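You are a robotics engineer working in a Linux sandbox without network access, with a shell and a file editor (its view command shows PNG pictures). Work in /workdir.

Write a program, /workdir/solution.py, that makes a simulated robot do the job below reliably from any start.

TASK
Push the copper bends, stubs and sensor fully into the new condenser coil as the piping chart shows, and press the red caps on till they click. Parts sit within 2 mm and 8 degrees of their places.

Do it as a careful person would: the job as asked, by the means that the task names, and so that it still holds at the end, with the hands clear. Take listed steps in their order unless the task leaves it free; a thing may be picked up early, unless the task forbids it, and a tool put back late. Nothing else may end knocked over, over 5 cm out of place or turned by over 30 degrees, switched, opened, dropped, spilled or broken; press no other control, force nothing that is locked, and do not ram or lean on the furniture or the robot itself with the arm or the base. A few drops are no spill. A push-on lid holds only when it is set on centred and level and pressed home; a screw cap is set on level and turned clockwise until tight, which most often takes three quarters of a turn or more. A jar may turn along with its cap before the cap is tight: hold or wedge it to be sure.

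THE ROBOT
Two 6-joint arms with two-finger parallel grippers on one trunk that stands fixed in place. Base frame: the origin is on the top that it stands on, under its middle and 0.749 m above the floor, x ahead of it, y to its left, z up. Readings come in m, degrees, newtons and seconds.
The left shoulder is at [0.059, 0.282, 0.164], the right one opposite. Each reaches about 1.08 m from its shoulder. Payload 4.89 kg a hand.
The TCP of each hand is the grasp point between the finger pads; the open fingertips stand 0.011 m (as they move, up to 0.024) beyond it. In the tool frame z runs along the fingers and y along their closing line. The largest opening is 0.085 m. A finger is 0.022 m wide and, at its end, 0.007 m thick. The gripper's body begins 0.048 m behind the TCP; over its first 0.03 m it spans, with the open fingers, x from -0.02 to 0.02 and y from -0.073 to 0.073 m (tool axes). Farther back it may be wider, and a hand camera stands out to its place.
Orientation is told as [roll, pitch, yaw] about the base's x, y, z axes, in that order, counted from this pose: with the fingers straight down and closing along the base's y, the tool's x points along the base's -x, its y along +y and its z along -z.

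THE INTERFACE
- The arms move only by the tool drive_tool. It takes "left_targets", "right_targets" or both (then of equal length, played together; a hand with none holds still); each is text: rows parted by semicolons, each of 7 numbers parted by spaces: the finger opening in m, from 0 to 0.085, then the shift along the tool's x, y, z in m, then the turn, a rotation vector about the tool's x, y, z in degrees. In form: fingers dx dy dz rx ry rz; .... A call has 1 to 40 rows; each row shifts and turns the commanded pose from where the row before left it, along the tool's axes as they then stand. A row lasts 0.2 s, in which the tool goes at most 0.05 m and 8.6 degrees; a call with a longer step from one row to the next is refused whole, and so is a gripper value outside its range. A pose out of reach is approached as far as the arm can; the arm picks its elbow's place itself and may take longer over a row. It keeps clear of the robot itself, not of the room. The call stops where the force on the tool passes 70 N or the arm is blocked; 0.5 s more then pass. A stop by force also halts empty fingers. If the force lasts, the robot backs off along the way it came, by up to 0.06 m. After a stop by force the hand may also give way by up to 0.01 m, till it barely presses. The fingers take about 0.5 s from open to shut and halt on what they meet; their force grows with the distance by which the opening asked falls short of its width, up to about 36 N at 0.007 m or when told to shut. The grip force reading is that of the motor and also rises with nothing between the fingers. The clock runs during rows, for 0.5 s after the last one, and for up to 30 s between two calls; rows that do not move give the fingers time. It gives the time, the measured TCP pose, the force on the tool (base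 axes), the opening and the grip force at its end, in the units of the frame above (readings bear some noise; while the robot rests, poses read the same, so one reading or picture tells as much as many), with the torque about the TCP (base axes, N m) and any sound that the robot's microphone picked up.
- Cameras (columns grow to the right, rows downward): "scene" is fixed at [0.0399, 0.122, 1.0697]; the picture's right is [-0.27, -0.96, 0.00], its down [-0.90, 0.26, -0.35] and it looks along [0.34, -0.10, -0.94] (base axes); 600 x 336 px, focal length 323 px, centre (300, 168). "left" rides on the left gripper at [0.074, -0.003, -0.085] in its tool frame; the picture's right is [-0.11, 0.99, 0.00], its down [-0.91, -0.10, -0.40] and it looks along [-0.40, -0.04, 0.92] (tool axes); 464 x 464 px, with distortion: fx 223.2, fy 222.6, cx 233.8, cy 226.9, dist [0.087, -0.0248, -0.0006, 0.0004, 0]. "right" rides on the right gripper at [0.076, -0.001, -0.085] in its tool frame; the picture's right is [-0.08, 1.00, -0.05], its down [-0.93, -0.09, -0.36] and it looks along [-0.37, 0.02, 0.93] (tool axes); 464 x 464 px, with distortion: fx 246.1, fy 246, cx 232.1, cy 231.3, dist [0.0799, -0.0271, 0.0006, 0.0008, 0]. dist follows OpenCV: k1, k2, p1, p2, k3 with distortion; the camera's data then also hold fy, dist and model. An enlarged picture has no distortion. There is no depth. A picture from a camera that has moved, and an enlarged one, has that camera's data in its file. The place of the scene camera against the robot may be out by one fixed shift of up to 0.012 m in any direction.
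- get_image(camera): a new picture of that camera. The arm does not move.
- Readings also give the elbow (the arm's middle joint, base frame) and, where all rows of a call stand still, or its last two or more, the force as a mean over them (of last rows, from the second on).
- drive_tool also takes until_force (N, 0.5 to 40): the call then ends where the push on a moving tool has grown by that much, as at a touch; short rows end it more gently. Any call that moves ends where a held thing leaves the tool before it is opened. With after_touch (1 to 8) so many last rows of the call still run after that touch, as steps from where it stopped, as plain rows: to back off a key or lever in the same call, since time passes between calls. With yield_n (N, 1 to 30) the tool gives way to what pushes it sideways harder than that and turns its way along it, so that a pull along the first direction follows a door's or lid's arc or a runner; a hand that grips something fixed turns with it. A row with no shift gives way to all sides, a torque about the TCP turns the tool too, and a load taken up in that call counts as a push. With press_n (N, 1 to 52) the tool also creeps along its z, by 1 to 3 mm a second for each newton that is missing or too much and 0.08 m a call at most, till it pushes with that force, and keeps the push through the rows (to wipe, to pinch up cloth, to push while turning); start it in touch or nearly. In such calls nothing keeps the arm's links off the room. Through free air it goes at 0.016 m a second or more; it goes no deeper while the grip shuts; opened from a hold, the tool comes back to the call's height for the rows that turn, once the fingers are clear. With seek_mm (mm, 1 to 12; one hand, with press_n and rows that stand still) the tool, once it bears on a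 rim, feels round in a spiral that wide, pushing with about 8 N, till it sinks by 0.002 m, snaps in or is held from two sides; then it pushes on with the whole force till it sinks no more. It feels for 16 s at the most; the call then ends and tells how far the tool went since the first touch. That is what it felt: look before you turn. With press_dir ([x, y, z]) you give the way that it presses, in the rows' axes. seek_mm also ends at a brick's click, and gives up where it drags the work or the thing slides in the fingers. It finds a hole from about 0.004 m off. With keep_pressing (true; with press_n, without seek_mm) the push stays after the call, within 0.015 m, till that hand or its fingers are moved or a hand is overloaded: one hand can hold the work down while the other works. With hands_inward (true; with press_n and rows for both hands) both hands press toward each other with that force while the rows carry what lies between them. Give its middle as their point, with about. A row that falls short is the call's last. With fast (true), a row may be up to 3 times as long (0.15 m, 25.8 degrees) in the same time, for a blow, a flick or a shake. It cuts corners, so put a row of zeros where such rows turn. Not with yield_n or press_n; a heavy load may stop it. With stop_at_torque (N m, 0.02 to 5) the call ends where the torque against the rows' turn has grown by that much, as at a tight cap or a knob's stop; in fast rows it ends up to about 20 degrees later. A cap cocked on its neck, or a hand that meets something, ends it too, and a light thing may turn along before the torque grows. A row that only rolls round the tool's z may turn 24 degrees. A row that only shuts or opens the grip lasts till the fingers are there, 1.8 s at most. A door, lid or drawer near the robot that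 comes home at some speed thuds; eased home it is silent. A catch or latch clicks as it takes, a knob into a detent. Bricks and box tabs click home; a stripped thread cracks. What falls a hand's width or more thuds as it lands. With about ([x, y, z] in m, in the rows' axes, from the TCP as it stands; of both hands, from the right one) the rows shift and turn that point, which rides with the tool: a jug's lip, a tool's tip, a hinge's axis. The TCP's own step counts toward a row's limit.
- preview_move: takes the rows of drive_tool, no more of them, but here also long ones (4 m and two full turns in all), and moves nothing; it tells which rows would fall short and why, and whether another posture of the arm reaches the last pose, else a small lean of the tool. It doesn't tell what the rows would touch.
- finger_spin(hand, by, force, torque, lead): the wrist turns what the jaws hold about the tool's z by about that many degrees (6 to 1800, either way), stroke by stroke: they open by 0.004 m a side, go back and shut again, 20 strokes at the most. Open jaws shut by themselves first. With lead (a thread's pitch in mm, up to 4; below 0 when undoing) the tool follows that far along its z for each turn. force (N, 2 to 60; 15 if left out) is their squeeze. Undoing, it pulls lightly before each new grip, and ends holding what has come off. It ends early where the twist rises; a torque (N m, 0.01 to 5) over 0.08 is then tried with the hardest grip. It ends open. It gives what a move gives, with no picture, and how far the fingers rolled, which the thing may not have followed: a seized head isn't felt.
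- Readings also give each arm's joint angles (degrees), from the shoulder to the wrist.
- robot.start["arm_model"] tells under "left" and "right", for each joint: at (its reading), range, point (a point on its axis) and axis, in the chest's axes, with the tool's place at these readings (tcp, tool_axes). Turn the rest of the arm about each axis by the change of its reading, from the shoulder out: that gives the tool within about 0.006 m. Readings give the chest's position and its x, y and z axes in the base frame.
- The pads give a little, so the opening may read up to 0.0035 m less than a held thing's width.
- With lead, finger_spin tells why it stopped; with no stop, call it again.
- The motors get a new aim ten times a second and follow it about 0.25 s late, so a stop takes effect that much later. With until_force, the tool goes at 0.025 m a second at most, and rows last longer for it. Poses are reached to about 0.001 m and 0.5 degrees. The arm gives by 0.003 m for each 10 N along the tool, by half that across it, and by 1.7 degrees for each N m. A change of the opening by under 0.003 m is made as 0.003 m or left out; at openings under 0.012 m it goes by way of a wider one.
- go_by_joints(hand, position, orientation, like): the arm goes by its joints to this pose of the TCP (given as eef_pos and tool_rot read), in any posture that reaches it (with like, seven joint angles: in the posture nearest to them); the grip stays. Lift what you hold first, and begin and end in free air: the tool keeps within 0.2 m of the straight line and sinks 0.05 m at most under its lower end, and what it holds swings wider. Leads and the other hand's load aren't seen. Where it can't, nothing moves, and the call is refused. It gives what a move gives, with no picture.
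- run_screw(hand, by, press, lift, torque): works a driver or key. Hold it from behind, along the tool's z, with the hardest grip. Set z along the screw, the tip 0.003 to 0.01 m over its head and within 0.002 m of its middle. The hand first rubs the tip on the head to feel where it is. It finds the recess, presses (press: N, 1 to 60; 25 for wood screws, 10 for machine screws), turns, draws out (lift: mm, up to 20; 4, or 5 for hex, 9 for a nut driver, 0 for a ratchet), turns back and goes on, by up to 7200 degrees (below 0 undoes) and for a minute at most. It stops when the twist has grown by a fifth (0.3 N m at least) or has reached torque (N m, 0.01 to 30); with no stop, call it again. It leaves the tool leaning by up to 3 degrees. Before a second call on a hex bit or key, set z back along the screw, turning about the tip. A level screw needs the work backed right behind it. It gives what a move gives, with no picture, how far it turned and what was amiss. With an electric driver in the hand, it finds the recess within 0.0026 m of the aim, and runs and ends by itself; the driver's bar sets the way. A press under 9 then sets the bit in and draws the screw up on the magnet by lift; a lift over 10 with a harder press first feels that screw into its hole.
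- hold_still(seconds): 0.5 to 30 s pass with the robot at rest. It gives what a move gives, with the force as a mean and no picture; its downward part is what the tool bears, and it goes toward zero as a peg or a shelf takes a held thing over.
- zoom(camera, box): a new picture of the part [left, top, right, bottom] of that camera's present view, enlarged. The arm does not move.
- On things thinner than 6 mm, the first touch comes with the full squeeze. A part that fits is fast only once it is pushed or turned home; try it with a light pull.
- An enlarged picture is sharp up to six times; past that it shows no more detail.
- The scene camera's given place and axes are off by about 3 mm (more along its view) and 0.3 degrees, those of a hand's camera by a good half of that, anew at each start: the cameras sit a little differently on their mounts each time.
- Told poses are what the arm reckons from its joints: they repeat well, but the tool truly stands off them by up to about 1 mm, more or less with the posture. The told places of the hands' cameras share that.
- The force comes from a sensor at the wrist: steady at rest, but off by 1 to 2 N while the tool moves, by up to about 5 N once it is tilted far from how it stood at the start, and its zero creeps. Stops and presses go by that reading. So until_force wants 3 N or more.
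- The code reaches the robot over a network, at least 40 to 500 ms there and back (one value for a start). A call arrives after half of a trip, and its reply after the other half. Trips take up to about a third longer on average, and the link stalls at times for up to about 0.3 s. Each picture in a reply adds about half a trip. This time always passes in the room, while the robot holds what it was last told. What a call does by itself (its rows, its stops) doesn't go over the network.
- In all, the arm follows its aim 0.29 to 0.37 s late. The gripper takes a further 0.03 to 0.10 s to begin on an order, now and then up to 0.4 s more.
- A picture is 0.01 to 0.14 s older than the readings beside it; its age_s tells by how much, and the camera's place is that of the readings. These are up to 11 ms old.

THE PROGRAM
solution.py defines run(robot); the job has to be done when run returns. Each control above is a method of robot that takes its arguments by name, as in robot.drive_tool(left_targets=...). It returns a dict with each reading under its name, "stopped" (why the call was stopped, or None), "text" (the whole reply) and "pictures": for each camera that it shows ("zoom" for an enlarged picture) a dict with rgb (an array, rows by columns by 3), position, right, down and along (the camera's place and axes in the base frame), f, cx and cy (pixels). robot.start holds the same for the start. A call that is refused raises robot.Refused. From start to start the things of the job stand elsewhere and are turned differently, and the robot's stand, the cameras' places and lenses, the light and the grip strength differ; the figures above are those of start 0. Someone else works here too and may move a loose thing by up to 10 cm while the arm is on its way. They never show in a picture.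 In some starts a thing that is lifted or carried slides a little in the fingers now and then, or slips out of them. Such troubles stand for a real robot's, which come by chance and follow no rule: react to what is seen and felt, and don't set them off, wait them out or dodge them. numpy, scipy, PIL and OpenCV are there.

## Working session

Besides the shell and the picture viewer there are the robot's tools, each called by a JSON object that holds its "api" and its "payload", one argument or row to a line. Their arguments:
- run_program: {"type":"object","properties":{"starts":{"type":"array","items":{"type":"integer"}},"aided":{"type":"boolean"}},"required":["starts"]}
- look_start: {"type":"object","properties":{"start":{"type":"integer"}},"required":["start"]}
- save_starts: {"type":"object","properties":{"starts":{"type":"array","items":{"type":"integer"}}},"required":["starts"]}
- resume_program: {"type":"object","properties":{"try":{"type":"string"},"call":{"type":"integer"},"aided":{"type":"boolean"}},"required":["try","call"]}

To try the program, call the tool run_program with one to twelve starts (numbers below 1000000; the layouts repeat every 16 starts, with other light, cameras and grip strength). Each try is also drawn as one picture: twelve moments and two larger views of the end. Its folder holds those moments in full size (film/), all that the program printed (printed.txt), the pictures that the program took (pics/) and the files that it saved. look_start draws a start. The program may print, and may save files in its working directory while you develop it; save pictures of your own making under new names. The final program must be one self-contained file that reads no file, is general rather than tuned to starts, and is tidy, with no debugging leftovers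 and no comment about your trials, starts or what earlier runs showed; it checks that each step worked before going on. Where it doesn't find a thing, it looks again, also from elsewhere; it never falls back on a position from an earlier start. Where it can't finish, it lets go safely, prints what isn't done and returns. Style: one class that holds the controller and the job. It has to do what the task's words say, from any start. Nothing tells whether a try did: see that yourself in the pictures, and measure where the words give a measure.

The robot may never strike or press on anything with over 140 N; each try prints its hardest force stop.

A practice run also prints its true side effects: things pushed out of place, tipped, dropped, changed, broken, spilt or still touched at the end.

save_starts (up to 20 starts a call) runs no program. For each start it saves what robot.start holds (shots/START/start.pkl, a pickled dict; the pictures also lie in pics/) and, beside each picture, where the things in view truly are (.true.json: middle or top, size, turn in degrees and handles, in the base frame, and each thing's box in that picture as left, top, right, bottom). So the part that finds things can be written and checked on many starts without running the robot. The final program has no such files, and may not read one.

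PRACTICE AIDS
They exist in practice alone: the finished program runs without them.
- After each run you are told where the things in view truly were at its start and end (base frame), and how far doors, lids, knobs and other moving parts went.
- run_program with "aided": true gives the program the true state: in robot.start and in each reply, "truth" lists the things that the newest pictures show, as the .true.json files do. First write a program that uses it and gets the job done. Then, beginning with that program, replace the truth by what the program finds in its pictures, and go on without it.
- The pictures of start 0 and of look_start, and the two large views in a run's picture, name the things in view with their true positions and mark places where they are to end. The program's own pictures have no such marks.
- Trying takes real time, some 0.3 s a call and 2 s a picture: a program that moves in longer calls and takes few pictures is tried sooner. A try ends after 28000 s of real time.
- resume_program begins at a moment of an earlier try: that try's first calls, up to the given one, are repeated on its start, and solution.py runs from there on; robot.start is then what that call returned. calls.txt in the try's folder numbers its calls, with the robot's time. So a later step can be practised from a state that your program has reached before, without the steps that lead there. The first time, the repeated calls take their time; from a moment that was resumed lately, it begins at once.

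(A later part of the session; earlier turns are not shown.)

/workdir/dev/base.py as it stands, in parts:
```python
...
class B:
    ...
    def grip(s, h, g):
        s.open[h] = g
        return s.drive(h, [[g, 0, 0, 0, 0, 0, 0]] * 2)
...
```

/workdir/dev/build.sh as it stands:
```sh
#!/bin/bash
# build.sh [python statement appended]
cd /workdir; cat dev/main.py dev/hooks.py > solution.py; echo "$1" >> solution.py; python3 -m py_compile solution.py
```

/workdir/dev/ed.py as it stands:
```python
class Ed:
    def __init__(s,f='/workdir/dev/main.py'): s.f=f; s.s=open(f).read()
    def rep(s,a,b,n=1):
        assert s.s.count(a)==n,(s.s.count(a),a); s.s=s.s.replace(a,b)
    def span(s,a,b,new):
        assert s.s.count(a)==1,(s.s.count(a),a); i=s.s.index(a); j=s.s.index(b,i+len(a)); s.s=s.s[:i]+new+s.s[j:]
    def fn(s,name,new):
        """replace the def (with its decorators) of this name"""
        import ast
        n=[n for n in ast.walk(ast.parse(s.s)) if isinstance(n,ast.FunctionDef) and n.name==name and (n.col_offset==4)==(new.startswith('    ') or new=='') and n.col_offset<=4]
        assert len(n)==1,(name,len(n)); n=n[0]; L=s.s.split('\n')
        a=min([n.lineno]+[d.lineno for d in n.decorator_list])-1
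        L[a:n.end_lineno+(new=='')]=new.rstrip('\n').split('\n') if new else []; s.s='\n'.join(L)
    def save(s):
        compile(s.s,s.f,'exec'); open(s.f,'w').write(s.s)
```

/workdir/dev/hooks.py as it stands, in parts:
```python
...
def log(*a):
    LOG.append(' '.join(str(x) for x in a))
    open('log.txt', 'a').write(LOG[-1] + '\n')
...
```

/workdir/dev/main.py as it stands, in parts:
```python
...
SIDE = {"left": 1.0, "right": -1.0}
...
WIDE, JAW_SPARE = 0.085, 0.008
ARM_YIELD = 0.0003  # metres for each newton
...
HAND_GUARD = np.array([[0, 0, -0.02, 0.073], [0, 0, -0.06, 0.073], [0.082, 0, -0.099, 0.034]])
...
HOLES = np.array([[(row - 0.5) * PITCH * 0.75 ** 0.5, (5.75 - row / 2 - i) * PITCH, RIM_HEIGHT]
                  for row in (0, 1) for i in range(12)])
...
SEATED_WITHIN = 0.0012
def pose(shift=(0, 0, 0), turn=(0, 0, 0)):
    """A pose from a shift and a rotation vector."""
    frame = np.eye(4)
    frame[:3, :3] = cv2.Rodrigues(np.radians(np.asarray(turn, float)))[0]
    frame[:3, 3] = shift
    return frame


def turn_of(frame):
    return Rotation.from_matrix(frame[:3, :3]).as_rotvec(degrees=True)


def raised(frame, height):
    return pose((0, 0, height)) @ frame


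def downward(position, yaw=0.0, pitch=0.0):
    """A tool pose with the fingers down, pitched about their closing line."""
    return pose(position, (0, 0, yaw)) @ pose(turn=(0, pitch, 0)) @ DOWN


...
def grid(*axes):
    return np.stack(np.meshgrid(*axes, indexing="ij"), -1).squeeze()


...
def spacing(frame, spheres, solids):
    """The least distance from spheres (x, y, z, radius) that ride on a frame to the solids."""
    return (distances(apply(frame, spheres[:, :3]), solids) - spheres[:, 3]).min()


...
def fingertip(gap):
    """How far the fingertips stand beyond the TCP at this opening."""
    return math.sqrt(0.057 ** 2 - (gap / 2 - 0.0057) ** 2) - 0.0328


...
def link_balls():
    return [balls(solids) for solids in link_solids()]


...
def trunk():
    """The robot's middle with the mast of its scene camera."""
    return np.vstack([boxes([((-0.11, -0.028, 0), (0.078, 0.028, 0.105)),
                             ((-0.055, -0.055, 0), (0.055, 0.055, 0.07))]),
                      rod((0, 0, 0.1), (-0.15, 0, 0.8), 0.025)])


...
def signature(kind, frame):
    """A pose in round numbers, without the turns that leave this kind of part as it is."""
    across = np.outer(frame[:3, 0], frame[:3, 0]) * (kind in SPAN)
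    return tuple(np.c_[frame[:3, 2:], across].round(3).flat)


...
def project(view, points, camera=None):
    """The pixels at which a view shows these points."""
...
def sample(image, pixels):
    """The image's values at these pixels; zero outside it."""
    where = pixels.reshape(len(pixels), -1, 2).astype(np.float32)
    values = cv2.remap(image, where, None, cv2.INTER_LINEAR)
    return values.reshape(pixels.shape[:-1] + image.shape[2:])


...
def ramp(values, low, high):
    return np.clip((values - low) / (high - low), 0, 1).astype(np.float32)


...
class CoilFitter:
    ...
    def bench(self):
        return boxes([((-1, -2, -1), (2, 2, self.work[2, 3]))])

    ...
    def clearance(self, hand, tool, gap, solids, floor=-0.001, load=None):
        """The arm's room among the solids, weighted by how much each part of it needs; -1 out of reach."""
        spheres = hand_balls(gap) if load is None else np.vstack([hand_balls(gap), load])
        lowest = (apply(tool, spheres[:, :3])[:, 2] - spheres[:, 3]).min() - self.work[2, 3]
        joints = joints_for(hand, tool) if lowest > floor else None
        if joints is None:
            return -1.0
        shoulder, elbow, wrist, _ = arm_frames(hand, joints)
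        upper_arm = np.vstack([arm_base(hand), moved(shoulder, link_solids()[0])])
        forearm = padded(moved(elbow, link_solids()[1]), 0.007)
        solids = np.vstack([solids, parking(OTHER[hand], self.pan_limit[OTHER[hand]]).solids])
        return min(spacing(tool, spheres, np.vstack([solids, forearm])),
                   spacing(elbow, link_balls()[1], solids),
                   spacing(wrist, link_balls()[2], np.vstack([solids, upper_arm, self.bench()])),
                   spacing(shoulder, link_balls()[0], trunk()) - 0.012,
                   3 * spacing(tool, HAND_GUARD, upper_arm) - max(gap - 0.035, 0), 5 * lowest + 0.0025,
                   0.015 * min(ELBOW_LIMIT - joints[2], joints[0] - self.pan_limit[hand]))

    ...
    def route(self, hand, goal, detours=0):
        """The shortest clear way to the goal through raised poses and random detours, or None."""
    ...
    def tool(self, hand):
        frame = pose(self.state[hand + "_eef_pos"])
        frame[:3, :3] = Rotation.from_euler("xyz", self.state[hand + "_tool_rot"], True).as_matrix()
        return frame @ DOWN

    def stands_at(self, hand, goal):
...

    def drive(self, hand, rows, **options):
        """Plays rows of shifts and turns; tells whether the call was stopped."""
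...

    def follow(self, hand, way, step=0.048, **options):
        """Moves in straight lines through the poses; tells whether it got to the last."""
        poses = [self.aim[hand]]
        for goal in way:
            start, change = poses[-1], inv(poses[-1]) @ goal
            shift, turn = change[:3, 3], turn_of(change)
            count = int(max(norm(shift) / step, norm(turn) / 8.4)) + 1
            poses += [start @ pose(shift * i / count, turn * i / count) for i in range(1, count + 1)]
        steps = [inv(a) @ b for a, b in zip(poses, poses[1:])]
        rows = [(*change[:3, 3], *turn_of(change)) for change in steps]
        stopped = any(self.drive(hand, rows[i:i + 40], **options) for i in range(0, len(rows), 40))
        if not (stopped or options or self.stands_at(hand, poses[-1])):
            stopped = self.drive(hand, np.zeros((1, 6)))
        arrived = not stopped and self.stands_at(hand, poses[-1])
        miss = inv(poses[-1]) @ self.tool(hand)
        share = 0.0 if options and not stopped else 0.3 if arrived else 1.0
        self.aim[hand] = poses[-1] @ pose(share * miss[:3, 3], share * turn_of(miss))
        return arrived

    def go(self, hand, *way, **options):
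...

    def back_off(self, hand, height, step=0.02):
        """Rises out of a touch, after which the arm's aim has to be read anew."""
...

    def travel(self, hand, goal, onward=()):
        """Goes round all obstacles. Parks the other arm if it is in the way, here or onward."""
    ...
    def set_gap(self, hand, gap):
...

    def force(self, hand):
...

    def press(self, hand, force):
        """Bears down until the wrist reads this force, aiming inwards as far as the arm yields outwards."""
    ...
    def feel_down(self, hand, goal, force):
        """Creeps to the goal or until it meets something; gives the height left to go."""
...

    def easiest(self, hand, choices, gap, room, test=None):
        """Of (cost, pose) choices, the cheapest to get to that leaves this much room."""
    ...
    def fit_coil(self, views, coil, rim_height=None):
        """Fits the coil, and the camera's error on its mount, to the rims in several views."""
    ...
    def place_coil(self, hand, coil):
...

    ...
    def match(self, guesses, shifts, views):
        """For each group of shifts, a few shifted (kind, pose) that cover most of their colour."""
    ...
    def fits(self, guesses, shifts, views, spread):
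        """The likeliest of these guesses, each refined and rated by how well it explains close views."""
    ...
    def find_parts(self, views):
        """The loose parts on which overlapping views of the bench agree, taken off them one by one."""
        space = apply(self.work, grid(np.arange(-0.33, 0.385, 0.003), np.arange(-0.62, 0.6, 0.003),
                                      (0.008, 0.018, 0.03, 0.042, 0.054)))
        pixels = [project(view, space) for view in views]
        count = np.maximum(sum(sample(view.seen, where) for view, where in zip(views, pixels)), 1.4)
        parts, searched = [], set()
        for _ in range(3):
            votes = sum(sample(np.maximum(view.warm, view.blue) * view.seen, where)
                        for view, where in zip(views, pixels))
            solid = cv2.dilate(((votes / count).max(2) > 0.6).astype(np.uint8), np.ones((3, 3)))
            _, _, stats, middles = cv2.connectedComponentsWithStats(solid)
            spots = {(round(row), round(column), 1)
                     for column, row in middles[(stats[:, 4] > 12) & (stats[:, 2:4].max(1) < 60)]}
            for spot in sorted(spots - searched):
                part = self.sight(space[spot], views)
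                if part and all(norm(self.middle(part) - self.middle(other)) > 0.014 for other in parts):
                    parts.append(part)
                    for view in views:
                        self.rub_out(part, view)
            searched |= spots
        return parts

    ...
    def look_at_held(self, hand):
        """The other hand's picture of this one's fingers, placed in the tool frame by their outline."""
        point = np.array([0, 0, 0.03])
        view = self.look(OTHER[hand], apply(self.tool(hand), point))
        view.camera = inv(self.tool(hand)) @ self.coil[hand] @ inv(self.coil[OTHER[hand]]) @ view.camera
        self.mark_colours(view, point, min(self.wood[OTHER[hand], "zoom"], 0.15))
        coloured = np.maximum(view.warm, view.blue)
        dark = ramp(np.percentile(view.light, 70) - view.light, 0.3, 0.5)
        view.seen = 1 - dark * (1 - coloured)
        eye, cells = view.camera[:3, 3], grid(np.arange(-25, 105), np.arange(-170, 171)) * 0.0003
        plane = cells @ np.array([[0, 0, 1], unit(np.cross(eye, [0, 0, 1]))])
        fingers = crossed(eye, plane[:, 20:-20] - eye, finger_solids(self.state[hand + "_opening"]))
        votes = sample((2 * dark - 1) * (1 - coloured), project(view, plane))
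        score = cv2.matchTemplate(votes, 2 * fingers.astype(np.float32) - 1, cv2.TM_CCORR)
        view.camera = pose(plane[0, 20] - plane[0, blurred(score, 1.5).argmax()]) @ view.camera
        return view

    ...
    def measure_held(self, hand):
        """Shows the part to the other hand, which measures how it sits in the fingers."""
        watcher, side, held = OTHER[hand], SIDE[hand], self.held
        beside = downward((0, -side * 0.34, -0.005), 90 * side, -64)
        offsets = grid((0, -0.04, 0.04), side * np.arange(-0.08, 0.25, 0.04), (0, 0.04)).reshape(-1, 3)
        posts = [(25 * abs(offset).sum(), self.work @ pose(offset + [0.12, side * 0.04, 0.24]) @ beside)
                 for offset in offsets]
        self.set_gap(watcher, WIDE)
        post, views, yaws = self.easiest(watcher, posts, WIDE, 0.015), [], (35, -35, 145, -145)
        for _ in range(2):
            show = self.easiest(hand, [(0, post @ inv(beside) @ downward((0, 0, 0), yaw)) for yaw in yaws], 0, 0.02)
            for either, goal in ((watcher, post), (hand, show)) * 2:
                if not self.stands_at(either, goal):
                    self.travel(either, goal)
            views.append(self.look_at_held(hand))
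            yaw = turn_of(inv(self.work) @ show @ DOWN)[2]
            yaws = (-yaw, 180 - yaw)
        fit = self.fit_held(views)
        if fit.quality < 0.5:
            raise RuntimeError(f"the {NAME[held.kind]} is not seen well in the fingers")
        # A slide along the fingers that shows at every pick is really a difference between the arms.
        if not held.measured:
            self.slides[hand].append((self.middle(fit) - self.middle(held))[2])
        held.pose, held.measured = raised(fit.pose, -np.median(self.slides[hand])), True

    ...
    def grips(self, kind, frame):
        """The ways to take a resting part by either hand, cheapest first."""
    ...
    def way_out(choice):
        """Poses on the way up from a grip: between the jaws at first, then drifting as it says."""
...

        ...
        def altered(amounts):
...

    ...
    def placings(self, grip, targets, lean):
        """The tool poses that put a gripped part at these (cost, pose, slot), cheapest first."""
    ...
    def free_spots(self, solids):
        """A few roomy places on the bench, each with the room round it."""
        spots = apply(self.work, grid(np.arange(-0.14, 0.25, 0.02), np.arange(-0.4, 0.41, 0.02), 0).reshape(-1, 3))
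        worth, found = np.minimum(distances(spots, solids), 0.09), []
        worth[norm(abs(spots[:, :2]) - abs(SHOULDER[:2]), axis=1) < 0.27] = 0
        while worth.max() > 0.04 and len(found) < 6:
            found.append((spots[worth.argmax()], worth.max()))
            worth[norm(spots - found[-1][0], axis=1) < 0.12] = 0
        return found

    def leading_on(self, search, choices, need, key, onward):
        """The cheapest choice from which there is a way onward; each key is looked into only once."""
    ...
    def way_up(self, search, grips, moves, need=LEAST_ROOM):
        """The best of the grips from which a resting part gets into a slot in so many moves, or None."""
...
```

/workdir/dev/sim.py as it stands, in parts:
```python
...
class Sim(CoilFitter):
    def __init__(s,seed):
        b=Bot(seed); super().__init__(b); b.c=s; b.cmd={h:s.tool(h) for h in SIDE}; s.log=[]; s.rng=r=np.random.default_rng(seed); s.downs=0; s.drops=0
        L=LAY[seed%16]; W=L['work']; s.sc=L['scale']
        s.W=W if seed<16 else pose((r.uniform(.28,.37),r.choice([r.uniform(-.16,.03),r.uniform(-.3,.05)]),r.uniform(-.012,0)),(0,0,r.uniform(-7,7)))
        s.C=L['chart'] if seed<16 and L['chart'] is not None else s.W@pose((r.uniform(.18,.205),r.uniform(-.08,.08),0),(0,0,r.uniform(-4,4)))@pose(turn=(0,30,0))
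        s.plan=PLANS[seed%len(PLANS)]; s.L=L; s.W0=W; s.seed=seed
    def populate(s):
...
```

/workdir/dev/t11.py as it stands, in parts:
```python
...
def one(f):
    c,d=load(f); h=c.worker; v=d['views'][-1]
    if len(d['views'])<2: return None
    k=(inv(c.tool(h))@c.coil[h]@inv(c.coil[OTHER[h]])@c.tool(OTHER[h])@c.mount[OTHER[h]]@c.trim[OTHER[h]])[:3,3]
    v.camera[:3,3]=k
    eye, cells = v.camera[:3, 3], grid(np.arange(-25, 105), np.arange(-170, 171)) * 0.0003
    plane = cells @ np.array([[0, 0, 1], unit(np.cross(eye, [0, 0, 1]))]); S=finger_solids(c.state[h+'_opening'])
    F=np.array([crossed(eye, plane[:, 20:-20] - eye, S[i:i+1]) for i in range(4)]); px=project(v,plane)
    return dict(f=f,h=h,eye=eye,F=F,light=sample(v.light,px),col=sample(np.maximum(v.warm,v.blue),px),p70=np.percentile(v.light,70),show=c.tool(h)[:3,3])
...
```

```bash
cd /workdir/dev && python3 - <<'E'
from ed import Ed
e=Ed()
e.rep("spacing(shoulder, link_balls()[0], trunk()) - 0.012,","3 * spacing(shoulder, link_balls()[0], trunk()),")
e.rep("""        if not (stopped or options or self.stands_at(hand, poses[-1])):
            stopped = self.drive(hand, np.zeros((1, 6)))
        arrived""","""        if not (stopped or options):
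            stopped = self.settle(hand, poses[-1])
        arrived""")
e.rep("""    def follow(self, hand, way,""","""    def settle(self, hand, goal):
        \"\"\"Lets a free hand catch up, then makes up a small miss; tells whether it was stopped.\"\"\"
        for share in (0, 1):
            miss = inv(self.tool(hand)) @ goal
            free = norm(miss[:3, 3]) < 0.012 and norm(self.state[hand + "_wrist_force"]) < 7
            row = share * free * np.r_[miss[:3, 3], np.clip(turn_of(miss), -4, 4)]
            if not self.stands_at(hand, goal) and self.drive(hand, [row]):
                return True
        return False

    def follow(self, hand, way,""")
e.rep("""        for _ in range(3):
            votes = sum(""","""        for least_width in (3, 3, 1, 1):
            votes = sum(""")
e.rep("""            solid = cv2.dilate(((votes / count).max(2) > 0.6).astype(np.uint8), np.ones((3, 3)))
""","""            share = cv2.blur(votes / count, (least_width, least_width)).max(2)
            solid = cv2.dilate((share > 0.6).astype(np.uint8), np.ones((3, 3)))
""")
e.rep("np.arange(-0.4, 0.41, 0.02)","np.arange(-0.36, 0.41, 0.02)")
e.rep("""            for either, goal in ((watcher, post), (hand, show)) * 2:
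""","""            moves = [(watcher, post), (hand, show)]
            for either, goal in 2 * (moves if self.route(watcher, post) else moves[::-1]):
""")
e.rep("""        dark = ramp(np.percentile(view.light, 70) - view.light, 0.3, 0.5)
        view.seen = 1 - dark * (1 - coloured)
        eye, cells = view.camera[:3, 3], grid(np.arange(-25, 105), np.arange(-170, 171)) * 0.0003
""","""        shade = np.percentile(view.light, 70) - view.light
        view.seen = 1 - ramp(shade, 0.3, 0.5) * (1 - coloured)
        eye, cells = view.camera[:3, 3], grid(np.arange(-25, 105), np.arange(-170, 171)) * 0.0003
""")
e.rep("plane[:, 20:-20] - eye","plane[:, 32:-32] - eye")
e.rep("sample((2 * dark - 1) * (1 - coloured)","sample((2 * ramp(shade, 0.1, 0.25) - 1) * (1 - coloured)")
e.rep("pose(plane[0, 20] - plane[0,","pose(plane[0, 32] - plane[0,")
e.save()
e=Ed('/workdir/dev/sim.py')
e.rep("s.sc=L['scale']","s.sc=float(os.environ.get('SC',L['scale']))")
e.save()
E
for f in ../runs/01[4-7]*/log.txt; do echo "$(( $(echo $f | sed 's/.*start//;s/\/.*//') % 16 )) $(grep -h '^coil' $f | tail -1 | cut -d']' -f1 | cut -c7-)"; done | sort -n | uniq | awk '{printf "%s: %.3f %.3f %.3f %.1f %.3f | ", $1,$2,$3,$4,$5,$6; if (NR%4==0) print ""}'; cat t4.py
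```

```text
0: 0.318 -0.013 0.086 -1.9 1.001 | 0: 0.319 -0.013 0.087 -1.8 1.001 | 0: 0.319 -0.013 0.087 -1.9 1.002 | 1: 0.362 -0.032 0.091 4.8 0.962 | 
1: 0.363 -0.032 0.091 4.8 0.962 | 2: 0.355 -0.033 0.090 2.8 0.985 | 2: 0.355 -0.032 0.089 2.9 0.983 | 3: 0.333 -0.159 0.090 -4.8 1.016 | 
3: 0.333 -0.159 0.090 -4.8 1.015 | 4: 0.286 -0.015 0.085 -4.8 0.967 | 4: 0.287 -0.015 0.085 -4.8 0.967 | 4: 0.287 -0.015 0.085 -4.7 0.968 | 
5: 0.310 -0.099 0.095 -2.8 1.006 | 5: 0.311 -0.099 0.096 -2.9 1.007 | 5: 0.311 -0.099 0.096 -2.9 1.006 | 5: 0.312 -0.099 0.096 -2.9 1.006 | 
6: 0.322 -0.040 0.086 -6.9 0.977 | 6: 0.324 -0.039 0.086 -6.7 0.977 | 7: 0.340 -0.093 0.089 -3.7 0.964 | 7: 0.341 -0.094 0.089 -3.8 0.964 | 
8: 0.344 -0.060 0.095 -3.2 1.009 | 9: 0.354 -0.146 0.090 -3.1 0.985 | 10: 0.326 -0.145 0.089 -4.2 0.991 | 10: 0.328 -0.145 0.089 -4.3 0.992 | 
10: 0.328 -0.145 0.090 -4.4 0.995 | 11: 0.309 -0.282 0.089 -5.6 1.009 | 11: 0.309 -0.283 0.089 -5.5 1.013 | 11: 0.309 -0.283 0.089 -5.4 1.012 | 
12: 0.337 -0.066 0.084 -3.9 0.976 | 13: 0.321 -0.061 0.086 1.8 0.995 | 13: 0.321 -0.060 0.086 1.8 0.997 | 13: 0.321 -0.060 0.087 1.9 0.996 | 
14: 0.234 -0.162 0.092 3.4 1.012 | 14: 0.234 -0.162 0.092 3.3 1.011 | 14: 0.234 -0.162 0.093 3.3 1.011 | 15: 0.336 0.013 0.093 6.4 1.010 | 
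"""regression: first surveys"""
from off import *
from multiprocessing import Pool
def one(f):
    s=int(f.split('start')[1].split('/')[0]); c,d=load(f)
    P=c.find_parts(d['views']); L=layout(s); o=[]; lo=1
    for p in P:
        t=min(L,key=lambda t:norm(t['centre']-c.middle(p))); e=c.middle(p)-t['centre']; w=apply(inv(c.work),c.middle(p))
        if norm(e)<.02:
            lo=min(lo,p.quality)
            if norm(e)>.007 or KN[t['name']]!=p.kind or (p.kind!='cap' and (p.pose[2,2]<.5)!=(t['tilt']>45)): o.append(f"{KN[t['name']]}->{p.kind}{'(lying)'*int(p.pose[2,2]<.5)} {p.quality:.2f} e{norm(e)*1000:.0f}")
        elif w[1]<.42: o.append(f"+{p.kind} {p.quality:.2f} {np.round(w[:2]*1000)}")
    o+=[f"MISS {KN[t['name']]} {np.round(apply(inv(c.work),t['centre'])[:2]*1000)}" for t in L if min(norm(t['centre']-c.middle(p)) for p in P)>.02]
    return f'{s}: n{len(P)}/{len(L)} lo {lo:.2f} '+'; '.join(o)
if __name__=='__main__':
    fs=[sorted(glob.glob(d+'/*_survey.pkl'))[:1] for a in sys.argv[1:] for d in sorted(glob.glob('../runs/'+a))]
    for r in Pool(2).imap(one,sum(fs,[])): print(r)
```

```bash
cd /workdir/dev && time python3 t4.py '017_*' '016_*' '015_*' '014_*' | cut -c1-220
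```

```text
30: n22/16 lo 0.48 +necked 0.63 [ 43. -53.]
32: n22/17 lo 0.40 collared->necked(lying) 0.68 e4
33: n23/17 lo 0.67 +sensor 0.28 [ -39. -179.]
34: n23/16 lo 0.70 +sensor 0.60 [-125. -178.]
35: n24/17 lo 0.63 necked->sensor(lying) 0.75 e2; +necked 0.64 [  44. -331.]; +collared 0.54 [  44. -280.]; collared->necked(lying) 0.70 e4; +necked 0.32 [-105.    5.]; MISS tall [  44. -305.]
36: n20/17 lo 0.60 
37: n23/16 lo 0.52 +sensor 0.72 [-109.  144.]; collared->necked(lying) 0.66 e4; collared->necked(lying) 0.73 e4; +necked 0.36 [-103.    9.]
38: n24/17 lo 0.58 +sensor 0.48 [ -41. -185.]
39: n22/17 lo 0.51 collared->necked(lying) 0.70 e3
42: n22/17 lo 0.65 +sensor 0.33 [ -41. -185.]
43: n23/16 lo 0.63 short->short 0.87 e15; +cap 0.73 [  83. -133.]
45: n23/17 lo 0.65 collared->necked(lying) 0.70 e3; +necked 0.41 [-105.    8.]
19: n23/17 lo 0.64 +necked 0.35 [-104.    8.]
21: n22/16 lo 0.65 +sensor 0.68 [-111.  145.]; cap->cap 0.67 e8; collared->necked 0.75 e5
24: n22/17 lo 0.72 
25: n25/16 lo 0.49 +cap 0.79 [-116. -434.]
28: n23/17 lo 0.51 collared->necked(lying) 0.74 e3; +sensor 0.28 [ -40. -180.]
29: n22/17 lo 0.66 
14: n24/16 lo 0.57 +sensor 0.54 [ -45. -177.]; +necked 0.61 [ 43. -53.]
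16: n23/17 lo 0.44 +sensor 0.45 [ -42. -186.]
20: n21/17 lo 0.60 short->short 0.82 e9
21: n23/16 lo 0.66 +sensor 0.70 [-111.  145.]; cap->cap 0.67 e8
26: n23/17 lo 0.51 collared->necked(lying) 0.51 e3; collared->necked(lying) 0.61 e4; +sensor 0.28 [ -43. -183.]
27: n22/16 lo 0.61 +cap 0.76 [  82. -132.]
13: n23/17 lo 0.62 +sensor 0.39 [ -41. -181.]
14: n24/16 lo 0.59 +sensor 0.59 [ -45. -179.]; +necked 0.60 [ 43. -52.]
16: n23/17 lo 0.37 +sensor 0.45 [ -42. -186.]
17: n22/17 lo 0.62 
18: n24/16 lo 0.70 +sensor 0.55 [-124. -178.]; +necked 0.36 [-105.    4.]
20: n22/17 lo 0.64 short->short 0.82 e9
21: n22/16 lo 0.66 short->short 0.84 e17; +sensor 0.69 [-111.  145.]; cap->cap 0.67 e8
22: n23/17 lo 0.55 +sensor 0.30 [ -40. -183.]
23: n23/17 lo 0.58 
26: n22/17 lo 0.52 collared->necked(lying) 0.52 e3; collared->necked(lying) 0.61 e4
27: n24/16 lo 0.61 +cap 0.76 [  82. -132.]; +necked 0.31 [-105.   10.]
31: n21/17 lo 0.54 tall->tall 0.54 e9; +necked 0.29 [-106.    3.]
real	4m54.182s
user	9m34.289s
sys	0m1.245s
```

```bash
cd /workdir/dev && python3 - <<'E'
from ed import Ed
e=Ed('/workdir/dev/sim.py')
e.rep("        s.plan=PLANS[seed%len(PLANS)];","        if 'Z' in os.environ: dz=float(os.environ['Z'])-s.W[2,3]; s.W=raised(s.W,dz); s.C=raised(s.C,dz)\n        s.plan=PLANS[seed%len(PLANS)];")
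e.save()
E
(Z=0.004 python3 sim.py 0 16; Z=-0.014 python3 sim.py 0 16) 2>&1 | grep -v slow | sed 's/ y .* downs/ d/' | cut -c1-200 | tr '\n' '|'
```

```text
1: home 17 d 0|0: home 17 d 0|2: home 17 d 0|3: home 17 d 0|4: home 17 d 2|6: home 17 d 0|5: home 17 d 2|8: home 17 d 0|7: home 17 d 2|9: home 17 d 0|11: home 17 d 0|12: home 17 d 0|10: home 17 d 2|13: home 17 d 2|14: home 17 d 0|     survey views 10|15: home 17 d 0|1: home 17 d 0|0: home 17 d 0|2: home 17 d 0|3: home 17 d 0|4: home 17 d 2|6: home 17 d 0|5: home 17 d 2|8: home 17 d 0|7: home 17 d 2|9: home 17 d 0|11: home 17 d 0|12: home 17 d 0|10: home 17 d 2|14: home 17 d 0|     survey views 10|13: home 17 d 2|15: home 17 d 0|
```

```bash
cd /workdir/dev && sed -i 's/for least_width in (3, 3, 1, 1):/for least_width in (1, 1, 3, 1):/' main.py && awk 'length>100' main.py | wc -l; awk 'length>110 {print FNR": "$0}' main.py; python3 -m pyflakes main.py 2>&1 | head -3; python3 -m black --version 2>&1 | head -1
```

```text
103
497:                          + [boxes([((-0.04, y - 0.1, -0.02), (0.162, y + 0.1, 0.004)) for y in (-0.42, 0.42)])])
685:             if self.drive(hand, [(*gain * ARM_YIELD * missing / count * way, 0, 0, 0)] * count + [np.zeros(6)]):
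709:         offsets = grid((0, 0.04, 0.08, 0.14), np.arange(4) * 0.05 * SIDE[hand], (0, 0.03, 0.06)).reshape(-1, 3)
710:         choices = [(8 * abs(offset).sum(), frame @ pose(offset, (0, 100 * offset[0], 0)) @ downward((0, 0, 0), yaw, pitch))
783:         """The warmth of the wood round the coil. It differs by camera, and between whole and enlarged views."""
844:                     fits.append((sample(tint, project(view, plate)).mean() - good.sum() / 100, good.sum(), factor, middle))
932:         over_rims = [(30 * abs(hole[1]), self.work @ downward(hole * self.scale + [0, 0, fingertip(0) + 0.03]))
1003:         for (x, y, pitch), hand in itertools.product(((0, 0, -38), (0.04, 0.1, -35), (0.03, -0.1, -35)), SIDE):
1065:                     cover = cv2.filter2D(votes[colour], -1, mask, anchor=(0, 0), borderType=cv2.BORDER_CONSTANT)
1303:             show = self.easiest(hand, [(0, post @ inv(beside) @ downward((0, 0, 0), yaw)) for yaw in yaws], 0, 0.02)
1333:                              - 3 * SIDE[hand] * (tool[1, 3] + self.work[1, 3] / 2) + 0.3 * (hand != self.worker))
1370:             rooms = [self.clearance(grip.hand, tool, grip.gap, solids) for tool in self.way_out(altered(amounts))]
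1418:         spots = apply(self.work, grid(np.arange(-0.14, 0.25, 0.02), np.arange(-0.36, 0.41, 0.02), 0).reshape(-1, 3))
1445:         targets = [(norm(spot - self.aim[grip.hand][:3, 3]) - 20 * room - 4 * stance[2, 2], pose(spot) @ stance, None)
1490:             tool = pose(self.random.choice(crest), (0, 0, towards)) @ pose(turn=(lean, 0, 0)) @ downward((0, 0, 0), yaw)
1576:         self.parts.append(SimpleNamespace(kind=kind, pose=rest.pose, quality=1.0, examined=False, blocked=False))
1612:         above = self.easiest(hand, [(0, downward(top + [0, 0, hover], yaw + turn)) for turn in range(0, 360, 15)], 0, 0.008,
1613:                              lambda tool: self.clearance(hand, raised(tool, 0.004 - hover), 0, solids) > 0.002)
1623:                 slot.home = -0.0025 < proud < SEATED_WITHIN and (slot.kind != "cap" or self.clicks > caps_home)
python3.13: No module named pyflakes
python3.13: No module named black
```

```bash
cd /workdir/dev && awk 'length>100 && length<=110 {print FNR":"$0}' main.py
```

```text
67:             *(((x, 0, z), LEGS, 0.012, 4) for x in (-0.0268, 0.0268) for z in (0.007, 0.019, 0.031))],
295:    """The resting place of an arm with this pan limit, and the room that its upper arm takes there."""
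338:    return SimpleNamespace(rings=rings, pieces=pieces, skin=np.vstack(skin).reshape(-1, 3), solids=solids,
339:                           spins=[pose(turn=turn) for turn in (FACES if kind in SPAN else ALL_ROUND)],
345:    """The ways to hold a part: cost, the tool's pose and the pinched point in its frame, and width."""
378:        if len(chosen) < 5 and len(rivals) < 2 and all(axis @ frame[:3, 2] < 0.95 for axis in rivals):
503:        loose = [moved(part.pose, self.shape(part.kind).solids) for part in self.parts if part is not but]
513:        """The arm's room among the solids, weighted by how much each part of it needs; -1 out of reach."""
527:                   3 * spacing(tool, HAND_GUARD, upper_arm) - max(gap - 0.035, 0), 5 * lowest + 0.0025,
542:        return [arm_frames(hand, joints)[3] for joints in np.linspace(start, end, int(rows) + 2)[1:]]
557:            need = min(room - 0.2 * abs(room) + 0.12 * norm(tool[:3, 3] - end[:3, 3]) for end, room in ends)
563:        stops += [pose(self.random.normal((0, 0, 0.05), 0.06)) @ end @ pose(turn=self.random.normal(0, 12, 3))
576:                    heapq.heappush(queue, (total + self.effort(joints, nodes[1]), total, after, node))
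620:            poses += [start @ pose(shift * i / count, turn * i / count) for i in range(1, count + 1)]
676:        """Bears down until the wrist reads this force, aiming inwards as far as the arm yields outwards."""
708:        """Takes the open hand to a viewpoint, or as near to it as there is room; False if it cannot."""
736:        half = int(np.clip(radius * pixels_per_metre(lens, point), size.min() / 12 + 1, size.min() / 2))
743:        """Maps copper, red and blue things about as far off as the point. Warmth is red over green."""
755:        """Marks the colours, with a tube's gleams and dark bore, but without the coil's blue foot."""
763:        gleam = ramp(shaped(shaped(view.light, cv2.MORPH_OPEN, 0.0005), cv2.MORPH_TOPHAT, 0.005), 0.2, 0.35)
784:        spots = apply(self.work, grid((-0.1, -0.08, 0.08, 0.1, 0.12), np.linspace(-0.2, 0.2, 41), 0))
807:            cost = abs(math.degrees(math.acos(-sight[2])) - 35) / 15 + (55 - apart) / 8 + abs(pitch) / 60
825:        plane = grid(np.arange(0.08, 0.65, 0.0015), np.arange(-0.4, 0.4, 0.0015) + view.camera[1, 3],
868:        fall = -np.gradient(colours[..., 0] - colours[..., 2], axis=1) * np.exp(-(offsets / reach) ** 2 / 2)
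873:        use = np.flatnonzero(use & (peak % 40 > 0) & (fall.max(1) > 0.4 * np.median(fall.max(1)[use])))
894:            edges = [self.rim_edges(view, view.camera @ trim, values, values[5], reach) for view in views]
921:        for y, height, yaw, radius in ((0.12, 0.09, 0, 0.07), (0, 0.14, 80, 0.11), (0, 0.14, -30, 0.11),
922:                                       (0, 0.14, -140, 0.11), (0, 0.25, -60, 0.19), (-0.12, 0.09, 0, 0.07)):
957:            return project(view, apply(self.work, np.dstack([foot.real, foot.imag, size * flat[:, 2]])))
961:        blank = np.vstack([grid((-0.095, -0.064, -0.028, 0.028), np.linspace(-0.17, 0.17, 8)).reshape(-1, 2),
966:            return sample(image, pixels(blank, boards)).mean(1) - sample(image, pixels(inked, boards)).mean(1)
968:        boards = grid(np.arange(0.12, 0.27, 0.008), np.arange(-0.2, 0.2, 0.008), np.arange(-12, 13, 4.0),
970:        soft, steps = blurred(vivid, 2.5), np.vstack([np.zeros(4), np.diag([0.005, 0.005, 2, 0.015])])
1015:            self.add_slot(kind, label, ends.mean(0), np.angle((ends[-1] - ends[0]) @ [1, 1j, 0], True))
1022:        self.slots.append(SimpleNamespace(kind=kind, label=label, pose=seat, filled=False, home=False))
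1048:        return [self.laid(kind, pose(turn=(0, 0, yaw)) @ pose(turn=(tilt, 0, 0))) for tilt, yaw in turns]
1056:            votes = {colour: sample(blurred((2.4 * self.colour_map(view, colour) - 1) * view.seen, cell / 2),
1079:        line = max(cv2.findContours(mask, cv2.RETR_EXTERNAL, cv2.CHAIN_APPROX_NONE)[0], key=len)[:, 0]
1095:        seen = np.minimum(sample(view.seen, pixels + 0.0015 * normals), sample(view.seen, pixels)) > 0.5
1111:                out = np.array([(project(view, apply(trial, points)) * normals).sum(1) for trial in nudged])
1115:            change = change + np.linalg.lstsq(np.vstack(rows), np.concatenate(wanted), rcond=None)[0]
1126:            colour = np.max([sample(self.colour_map(view, name), pixels) for name in body.pieces], 0) * seen
1138:        """The likeliest of these guesses, each refined and rated by how well it explains close views."""
1142:            quality = math.sqrt(self.agreement(kind, frame, views) * self.sharpness(kind, frame, views))
1162:            return fit.quality - 0.12 * ramp(afloat, 0.0012, 0.004) - 3 * norm((self.middle(fit) - point)[:2])
1175:        """Above zero if the view bears out which end of the cap is its mouth, darker than its rim."""
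1180:        hollow = ramp(abs(np.median(sample(view.light, rim)) - sample(view.light, inner)).mean(), 0.05, 0.25)
1184:        """The loose parts on which overlapping views of the bench agree, taken off them one by one."""
1200:                if part and all(norm(self.middle(part) - self.middle(other)) > 0.014 for other in parts):
1216:            part = SimpleNamespace(kind=kind, pose=frame, quality=quality, examined=False, blocked=False)
1223:        rings = np.round(project(view, apply(part.pose, self.shape(part.kind).rings))).astype(np.int32)
1237:            for x, y in ((0.0, 0.09), (0.2, 0.09), (0.2, 0.28), (0.0, 0.28), (0.0, 0.46), (0.2, 0.46)):
1263:        """The error for a part that is not where it was thought to be; it calls for a new survey."""
1268:        """The other hand's picture of this one's fingers, placed in the tool frame by their outline."""
1271:        view.camera = inv(self.tool(hand)) @ self.coil[hand] @ inv(self.coil[OTHER[hand]]) @ view.camera
1297:        offsets = grid((0, -0.04, 0.04), side * np.arange(-0.08, 0.25, 0.04), (0, 0.04)).reshape(-1, 3)
1298:        posts = [(25 * abs(offset).sum(), self.work @ pose(offset + [0.12, side * 0.04, 0.24]) @ beside)
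1314:        # A slide along the fingers that shows at every pick is really a difference between the arms.
1334:                    grip = SimpleNamespace(hand=hand, tool=tool, hold=inv(hold), point=point, drift=(0, 0),
1380:        for grip in sorted(grips, key=lambda grip: -self.clearance(grip.hand, grip.tool, grip.gap, solids)):
1383:        return sorted((self.eased(grip, kind, solids) for grip in chosen), key=lambda grip: grip.cost)
1386:        """Of choices sorted by cost, the best once lack of room is counted in; None if none fits."""
1406:                found.append(SimpleNamespace(hand=grip.hand, tool=tool, pose=frame, slot=slot, cost=price,
1413:                   for slot in self.open_slots(search.kind) for spin in self.shape(search.kind).spins]
1427:        """The cheapest choice from which there is a way onward; each key is looked into only once."""
1437:        """How to set a gripped part on free bench, so many moves from its slot (0: anyhow), or None."""
1444:            stances += [lying @ spin for lying in self.stances(kind, 45)[-8:] for spin in body.spins]
1448:            search, self.placings(grip, targets, 68), need, lambda rest: (moves, signature(kind, rest.pose)),
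1449:            lambda rest: moves == 0 or self.way_up(search, self.grips(kind, rest.pose), moves, search.spare))
1452:        """The best of the grips from which a resting part gets into a slot in so many moves, or None."""
1459:                               lambda grip: (moves, signature(search.kind, grip.hold), grip.hand), onward)
1462:        """Searches for a way into a slot, with their numbers of moves: first those with room to spare."""
1473:            grips = sorted(grips + self.tight_grips(part.kind, grips, solids), key=lambda grip: grip.cost)
1479:        """How shut fingertips can draw a part towards open bench: the hand, its pose and the shift."""
1491:            touches.append(tool @ pose((*np.tanh(10 * tool[2, :2]) * [0.011, 0.007], -fingertip(0))))
1494:        for shift in sorted((pose(turn=turn)[:3, 0] * 0.04 for turn in ALL_ROUND), key=crowding)[:6]:
1524:        frame = self.refine(part.kind, part.pose, [view], np.array([0.002, 0.002, 1e-5, 0.01, 0.01, 1]))
1537:        self.held = SimpleNamespace(kind=part.kind, pose=inv(self.tool(hand)) @ frame, width=grip.width,
1546:            room = min(self.clearance(hand, tool, gap, solids, load=load) for tool in lift(shift)[1:])
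1558:        if self.follow(hand, [raised(pose(0.2 * shift) @ tool, 0.02), raised(tool, 0.004)], until_force=5):
1679:            self.go(hand, raised(self.aim[hand], max(0.38 - z, 0)), downward((min(x, 0.45), y, 0.38)))
1709:        choice = [part for part in self.parts if part.quality > 0 and self.failures(self.middle(part)) < 3
1713:        part = min(choice, key=lambda part: 2 * self.failures(self.middle(part)) + (part.pose[2, 2] < 0.9)
1714:                   + 5 * max(0.6 - part.quality, 0) + 2 * (abs(part.pose[1, 3] - self.work[1, 3]) > 0.42)
```

```bash
cd /workdir/dev && cp main.py main_v7.py && python3 - <<'E'
from ed import Ed
import re
e=Ed()
e.rep('''def boxes(corners,''','''def lattice(*axes):
    """All the points of a grid, one a row."""
    return grid(*axes).reshape(-1, len(axes))


def boxes(corners,''')
e.rep("grid(*ticks).reshape(-1, 3)","lattice(*ticks)")
e.rep("grid((-0.004, 0.004), (-0.004, 0.004), (-0.015, 0.025)).reshape(-1, 3)","lattice((-0.004, 0.004), (-0.004, 0.004), (-0.015, 0.025))")
e.rep("grid((-0.028, 0.028), np.linspace(-0.186, 0.186, 49)).reshape(-1, 2)","lattice((-0.028, 0.028), np.linspace(-0.186, 0.186, 49))")
e.rep("grid((-0.095, -0.064, -0.028, 0.028), np.linspace(-0.17, 0.17, 8)).reshape(-1, 2)","lattice((-0.095, -0.064, -0.028, 0.028), np.linspace(-0.17, 0.17, 8))")
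e.rep("grid((-0.08, -0.013, 0.013), (-0.2, 0.2)).reshape(-1, 2)","lattice((-0.08, -0.013, 0.013), (-0.2, 0.2))")
e.rep("grid((0, -0.04, 0.04), side * np.arange(-0.08, 0.25, 0.04), (0, 0.04)).reshape(-1, 3)","lattice((0, -0.04, 0.04), side * np.arange(-0.08, 0.25, 0.04), (0, 0.04))")
e.rep("grid(np.arange(-0.14, 0.25, 0.02), np.arange(-0.36, 0.41, 0.02), 0).reshape(-1, 3)","lattice(np.arange(-0.14, 0.25, 0.02), np.arange(-0.36, 0.41, 0.02), 0)")
e.rep("grid((0, -0.006, 0.006), (0, -0.006, 0.006)).reshape(-1, 2)","lattice((0, -0.006, 0.006), (0, -0.006, 0.006))")
# fixtures
e.rep('''SHOULDER_RIM = np.array''','''ARM_PLATES = [((-0.04, y - 0.1, -0.02), (0.162, y + 0.1, 0.004)) for y in (-0.42, 0.42)]
SHOULDER_RIM = np.array''')
e.rep('''                          for place, corners in things]
                         + [boxes([((-0.04, y - 0.1, -0.02), (0.162, y + 0.1, 0.004)) for y in (-0.42, 0.42)])])''',
'''                          for place, corners in things] + [boxes(ARM_PLATES)])''')
# clearance
e.rep('''        return min(spacing(tool, spheres, np.vstack([solids, forearm])),
                   spacing(elbow, link_balls()[1], solids),
                   spacing(wrist, link_balls()[2], np.vstack([solids, upper_arm, self.bench()])),
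                   3 * spacing(shoulder, link_balls()[0], trunk()),
                   3 * spacing(tool, HAND_GUARD, upper_arm) - max(gap - 0.035, 0), 5 * lowest + 0.0025,
''','''        return min(spacing(tool, spheres, np.vstack([solids, forearm])),
                   spacing(elbow, link_balls()[1], solids),
                   spacing(wrist, link_balls()[2], np.vstack([solids, upper_arm, self.bench()])),
                   3 * spacing(shoulder, link_balls()[0], trunk()),
                   3 * spacing(tool, HAND_GUARD, upper_arm) - max(gap - 0.035, 0),
                   5 * lowest + 0.0025,
''')
# press
e.rep('''            if self.drive(hand, [(*gain * ARM_YIELD * missing / count * way, 0, 0, 0)] * count + [np.zeros(6)]):
''','''            row = (*gain * ARM_YIELD * missing / count * way, 0, 0, 0)
            if self.drive(hand, [row] * count + [STILL]):
''')
e.rep("LEAST_ROOM = 0.001","STILL = (0, 0, 0, 0, 0, 0)\nLEAST_ROOM = 0.001")
e.rep("np.zeros((2, 6))","[STILL] * 2",2)
e.rep("np.zeros((3, 6))","[STILL] * 3")
# visit
e.span("        offsets = grid((0, 0.04, 0.08, 0.14)","        try:\n            self.set_gap(hand, WIDE)",'''        turned = downward((0, 0, 0), yaw, pitch)
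        offsets = lattice((0, 0.04, 0.08, 0.14), np.arange(4) * 0.05 * SIDE[hand], (0, 0.03, 0.06))
        choices = [(8 * abs(offset).sum(), frame @ pose(offset, (0, 100 * offset[0], 0)) @ turned)
                   for offset in offsets]
''')
e.rep('"""The warmth of the wood round the coil. It differs by camera, and between whole and enlarged views."""','"""The warmth of the wood round the coil, as these views of one camera show it."""')
e.rep('''                    fits.append((sample(tint, project(view, plate)).mean() - good.sum() / 100, good.sum(), factor, middle))
''','''                    doubt = sample(tint, project(view, plate)).mean() - good.sum() / 100
                    fits.append((doubt, good.sum(), factor, middle))
''')
e.span("        self.set_gap(hand, 0)\n        over_rims","        coil, self.trim[hand] =","")
e.rep("self.fit_coil(views, coil, rim_height)\n        self.place_coil(hand, coil)\n        return coil\n",'''self.fit_coil(views, coil, self.touch_coil(hand))
        self.place_coil(hand, coil)
        return coil

    def touch_coil(self, hand):
        """The height of the coil's rims, felt with the shut fingertips."""
        self.set_gap(hand, 0)
        spots = HOLES * self.scale + [0, 0, fingertip(0) + 0.03]
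        choices = [(30 * abs(spot[1]), self.work @ downward(spot)) for spot in spots]
        above = self.easiest(hand, choices, 0, 0.025)
        self.travel(hand, above, [raised(above, -0.03)])
        zero = self.force(hand)
        self.go(hand, raised(above, -0.022), until_force=8)
        if self.feel_down(hand, raised(above, -0.04), 5) < 0.002:
            raise RuntimeError("the coil was not felt where it is seen")
        height = self.press(hand, zero + 11) - fingertip(0)
        self.back_off(hand, 0.05)
        return height
''')
e.rep('''        for (x, y, pitch), hand in itertools.product(((0, 0, -38), (0.04, 0.1, -35), (0.03, -0.1, -35)), SIDE):
''','''        viewpoints = (0, 0, -38), (0.04, 0.1, -35), (0.03, -0.1, -35)
        for (x, y, pitch), hand in itertools.product(viewpoints, SIDE):
''')
e.rep("cv2.filter2D(votes[colour], -1, mask, anchor=(0, 0), borderType=cv2.BORDER_CONSTANT)","cv2.filter2D(votes[colour], -1, mask, anchor=(0, 0),\n                                         borderType=cv2.BORDER_CONSTANT)")
e.rep('''            show = self.easiest(hand, [(0, post @ inv(beside) @ downward((0, 0, 0), yaw)) for yaw in yaws], 0, 0.02)
''','''            shows = [(0, post @ inv(beside) @ downward((0, 0, 0), yaw)) for yaw in yaws]
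            show = self.easiest(hand, shows, 0, 0.02)
''')
e.span("                    price = (cost + abs(joints[5] - joints[0]) / 300","                    grip = SimpleNamespace(hand=hand",'''                    strain = abs(joints[5] - joints[0]) / 300 + max(75 - joints[2], 0) / 12
                    on_its_side = SIDE[hand] * (tool[1, 3] + self.work[1, 3] / 2)
                    price = cost + strain - 3 * on_its_side + 0.3 * (hand != self.worker)
''')
e.rep('''            rooms = [self.clearance(grip.hand, tool, grip.gap, solids) for tool in self.way_out(altered(amounts))]
''','''            way = self.way_out(altered(amounts))
            rooms = [self.clearance(grip.hand, tool, grip.gap, solids) for tool in way]
''')
e.rep('''method="Nelder-Mead",
                               options={"initial_simplex": simplex''','''method="Nelder-Mead",
                                options={"initial_simplex": simplex''')
e.rep('''        targets = [(norm(spot - self.aim[grip.hand][:3, 3]) - 20 * room - 4 * stance[2, 2], pose(spot) @ stance, None)
''','''        here = self.aim[grip.hand][:3, 3]
        targets = [(norm(spot - here) - 20 * room - 4 * stance[2, 2], pose(spot) @ stance, None)
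''')
e.span("        return self.leading_on(\n            search, self.placings","    def way_up",'''
        def onward(rest):
            return moves == 0 or self.way_up(search, self.grips(kind, rest.pose), moves, search.spare)

        return self.leading_on(search, self.placings(grip, targets, 68), need,
                               lambda rest: (moves, signature(kind, rest.pose)), onward)

''')
e.rep('''            tool = pose(self.random.choice(crest), (0, 0, towards)) @ pose(turn=(lean, 0, 0)) @ downward((0, 0, 0), yaw)
''','''            leaning = pose(self.random.choice(crest), (0, 0, towards)) @ pose(turn=(lean, 0, 0))
            tool = leaning @ downward((0, 0, 0), yaw)
''')
e.rep('''def alike(grip, other):''','''def loose_part(kind, frame, quality):
    """A part on the bench: not yet examined closely, nor found blocked by something on top of it."""
    return SimpleNamespace(kind=kind, pose=frame, quality=quality, examined=False, blocked=False)


def alike(grip, other):''')
e.rep("SimpleNamespace(kind=kind, pose=rest.pose, quality=1.0, examined=False, blocked=False)","loose_part(kind, rest.pose, 1.0)")
e.rep("            part = SimpleNamespace(kind=kind, pose=frame, quality=quality, examined=False, blocked=False)","            part = loose_part(kind, frame, quality)")
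e.span("        above = self.easiest(hand, [(0, downward(top","        self.set_gap(hand, 0)",'''        choices = [(0, downward(top + [0, 0, hover], yaw + turn)) for turn in range(0, 360, 15)]

        def has_room_below(tool):
            return self.clearance(hand, raised(tool, 0.004 - hover), 0, solids) > 0.002

        above = self.easiest(hand, choices, 0, 0.008, has_room_below)
''')
e.rep('''                slot.home = -0.0025 < proud < SEATED_WITHIN and (slot.kind != "cap" or self.clicks > caps_home)
''','''                clicked = slot.kind != "cap" or self.clicks > caps_home
                slot.home = clicked and -0.0025 < proud < SEATED_WITHIN
''')
e.save()
E
awk 'length>110 {print FNR": "$0}' main.py; grep -n "def press_home" -A32 main.py; grep -h "  press " ../runs/017*/log.txt | awk '{print $2, ($NF=="click")}' | sort | uniq -c; grep -h -o "heard: [a-z, ]*" ../runs/017*/log.txt | sort | uniq -c
```

```text
1636:    def press_home(self, hand, slot):
1637-        """Presses on the part with the shut fingertips, and checks how deep it then sits."""
1638-        top = apply(self.seat(hand, slot), (0, 0, HEIGHT[slot.kind] * self.scale + fingertip(0)))
1639-        yaw = turn_of(self.seat(hand, slot))[2]
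1640-        hover, solids = DEPTH[slot.kind] + 0.004, self.obstacles()
1641-        choices = [(0, downward(top + [0, 0, hover], yaw + turn)) for turn in range(0, 360, 15)]
1642-
1643-        def has_room_below(tool):
1644-            return self.clearance(hand, raised(tool, 0.004 - hover), 0, solids) > 0.002
1645-
1646-        above = self.easiest(hand, choices, 0, 0.008, has_room_below)
1647-        self.set_gap(hand, 0)
1648-        self.travel(hand, above, [raised(above, -hover)])
1649-        zero = self.force(hand)
1650-        self.follow(hand, [raised(above, -hover - 0.004)], 0.0025, until_force=5)
1651-        proud = self.tool(hand)[2, 3] - top[2]
1652-        caps_home = sum(other.home for other in self.slots if other.kind == "cap")
1653-        for force in PRESS_FORCES:
1654-            if not slot.home and -0.0025 < proud < DEPTH[slot.kind] - 0.002:
1655-                proud = self.press(hand, zero + force) - top[2]
1656-                clicked = slot.kind != "cap" or self.clicks > caps_home
1657-                slot.home = clicked and -0.0025 < proud < SEATED_WITHIN
1658-        self.back_off(hand, 0.05)
1659-        slot.filled = proud > -0.0025
1660-        if not slot.filled:
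1661-            raise self.missing(f"no {NAME[slot.kind]} is felt at {slot.label}")
1662-        if not slot.home:
1663-            raise RuntimeError(f"the {NAME[slot.kind]} at {slot.label} does not go home")
1664-
1665-    def present_grip(self):
1666-        return SimpleNamespace(hand=self.worker, hold=self.held.pose, width=self.held.width)
1667-
1668-    def handle(self, part, kinds):
      2 cap 0
     22 cap 1
     24 collared 0
     24 necked 0
     12 sensor 0
     94 short 0
     24 tall 0
     24 heard: snap
      1 heard: thud
      1 heard: thud, thud
```

```bash
cd /workdir/dev && cat > fin.py <<'E'
import re,glob,sys,numpy as np
A={}
for f in sorted(glob.glob('../runs/'+sys.argv[1]+'*/log.txt')):
    for l in open(f):
        m=re.match(r'FINAL (\w+) .*?\[([^\]]*)\] (\d+)',l)
        if m: A.setdefault(m[1],[]).append([*map(float,m[2].split()),float(m[3])])
for k,v in A.items(): v=np.array(v); print(k,len(v),'xy max %.1f'%np.hypot(v[:,0],v[:,1]).max(),'z',np.percentile(v[:,2],[0,50,100]),'tilt max',v[:,3].max())
E
python3 fin.py 017; python3 sim.py 0 16 2>&1 | grep -v slow | sed 's/ y [-0-9.]*//; s/ cpu .* downs/ d/' | cut -c1-200 | tr '\n' '|'
```

```text
necked 24 xy max 1.3 z [-0.3  0.5  1.4] tilt max 0.0
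collared 24 xy max 1.4 z [-0.4  0.4  1.4] tilt max 0.0
cap 21 xy max 1.4 z [-0.1  0.6  0.8] tilt max 0.0
short 95 xy max 1.9 z [0.5 1.  1.5] tilt max 0.0
tall 24 xy max 1.6 z [0.4  1.15 2.2 ] tilt max 0.0
sensor 12 xy max 1.2 z [0.1 0.9 1.8] tilt max 3.0
1: home 17 t 818 d 0|0: home 17 t 827 d 0|2: home 17 t 810 d 0|3: home 17 t 839 d 0|4: home 17 t 884 d 2|6: home 17 t 824 d 0|5: home 17 t 895 d 2|8: home 17 t 829 d 0|7: home 17 t 923 d 2|9: home 17 t 823 d 0|11: home 17 t 848 d 0|12: home 17 t 821 d 0|10: home 17 t 880 d 2|14: home 17 t 801 d 0|     survey views 10|13: home 17 t 912 d 2|15: home 17 t 811 d 0|
```

```bash
cd /workdir/dev && cp main.py main_v8.py && ./build.sh "MAXT=3000; MAXSET=20"; df -h /workdir | tail -1
```

```text
/dev/vda        252G   15G   67G  18% /
```

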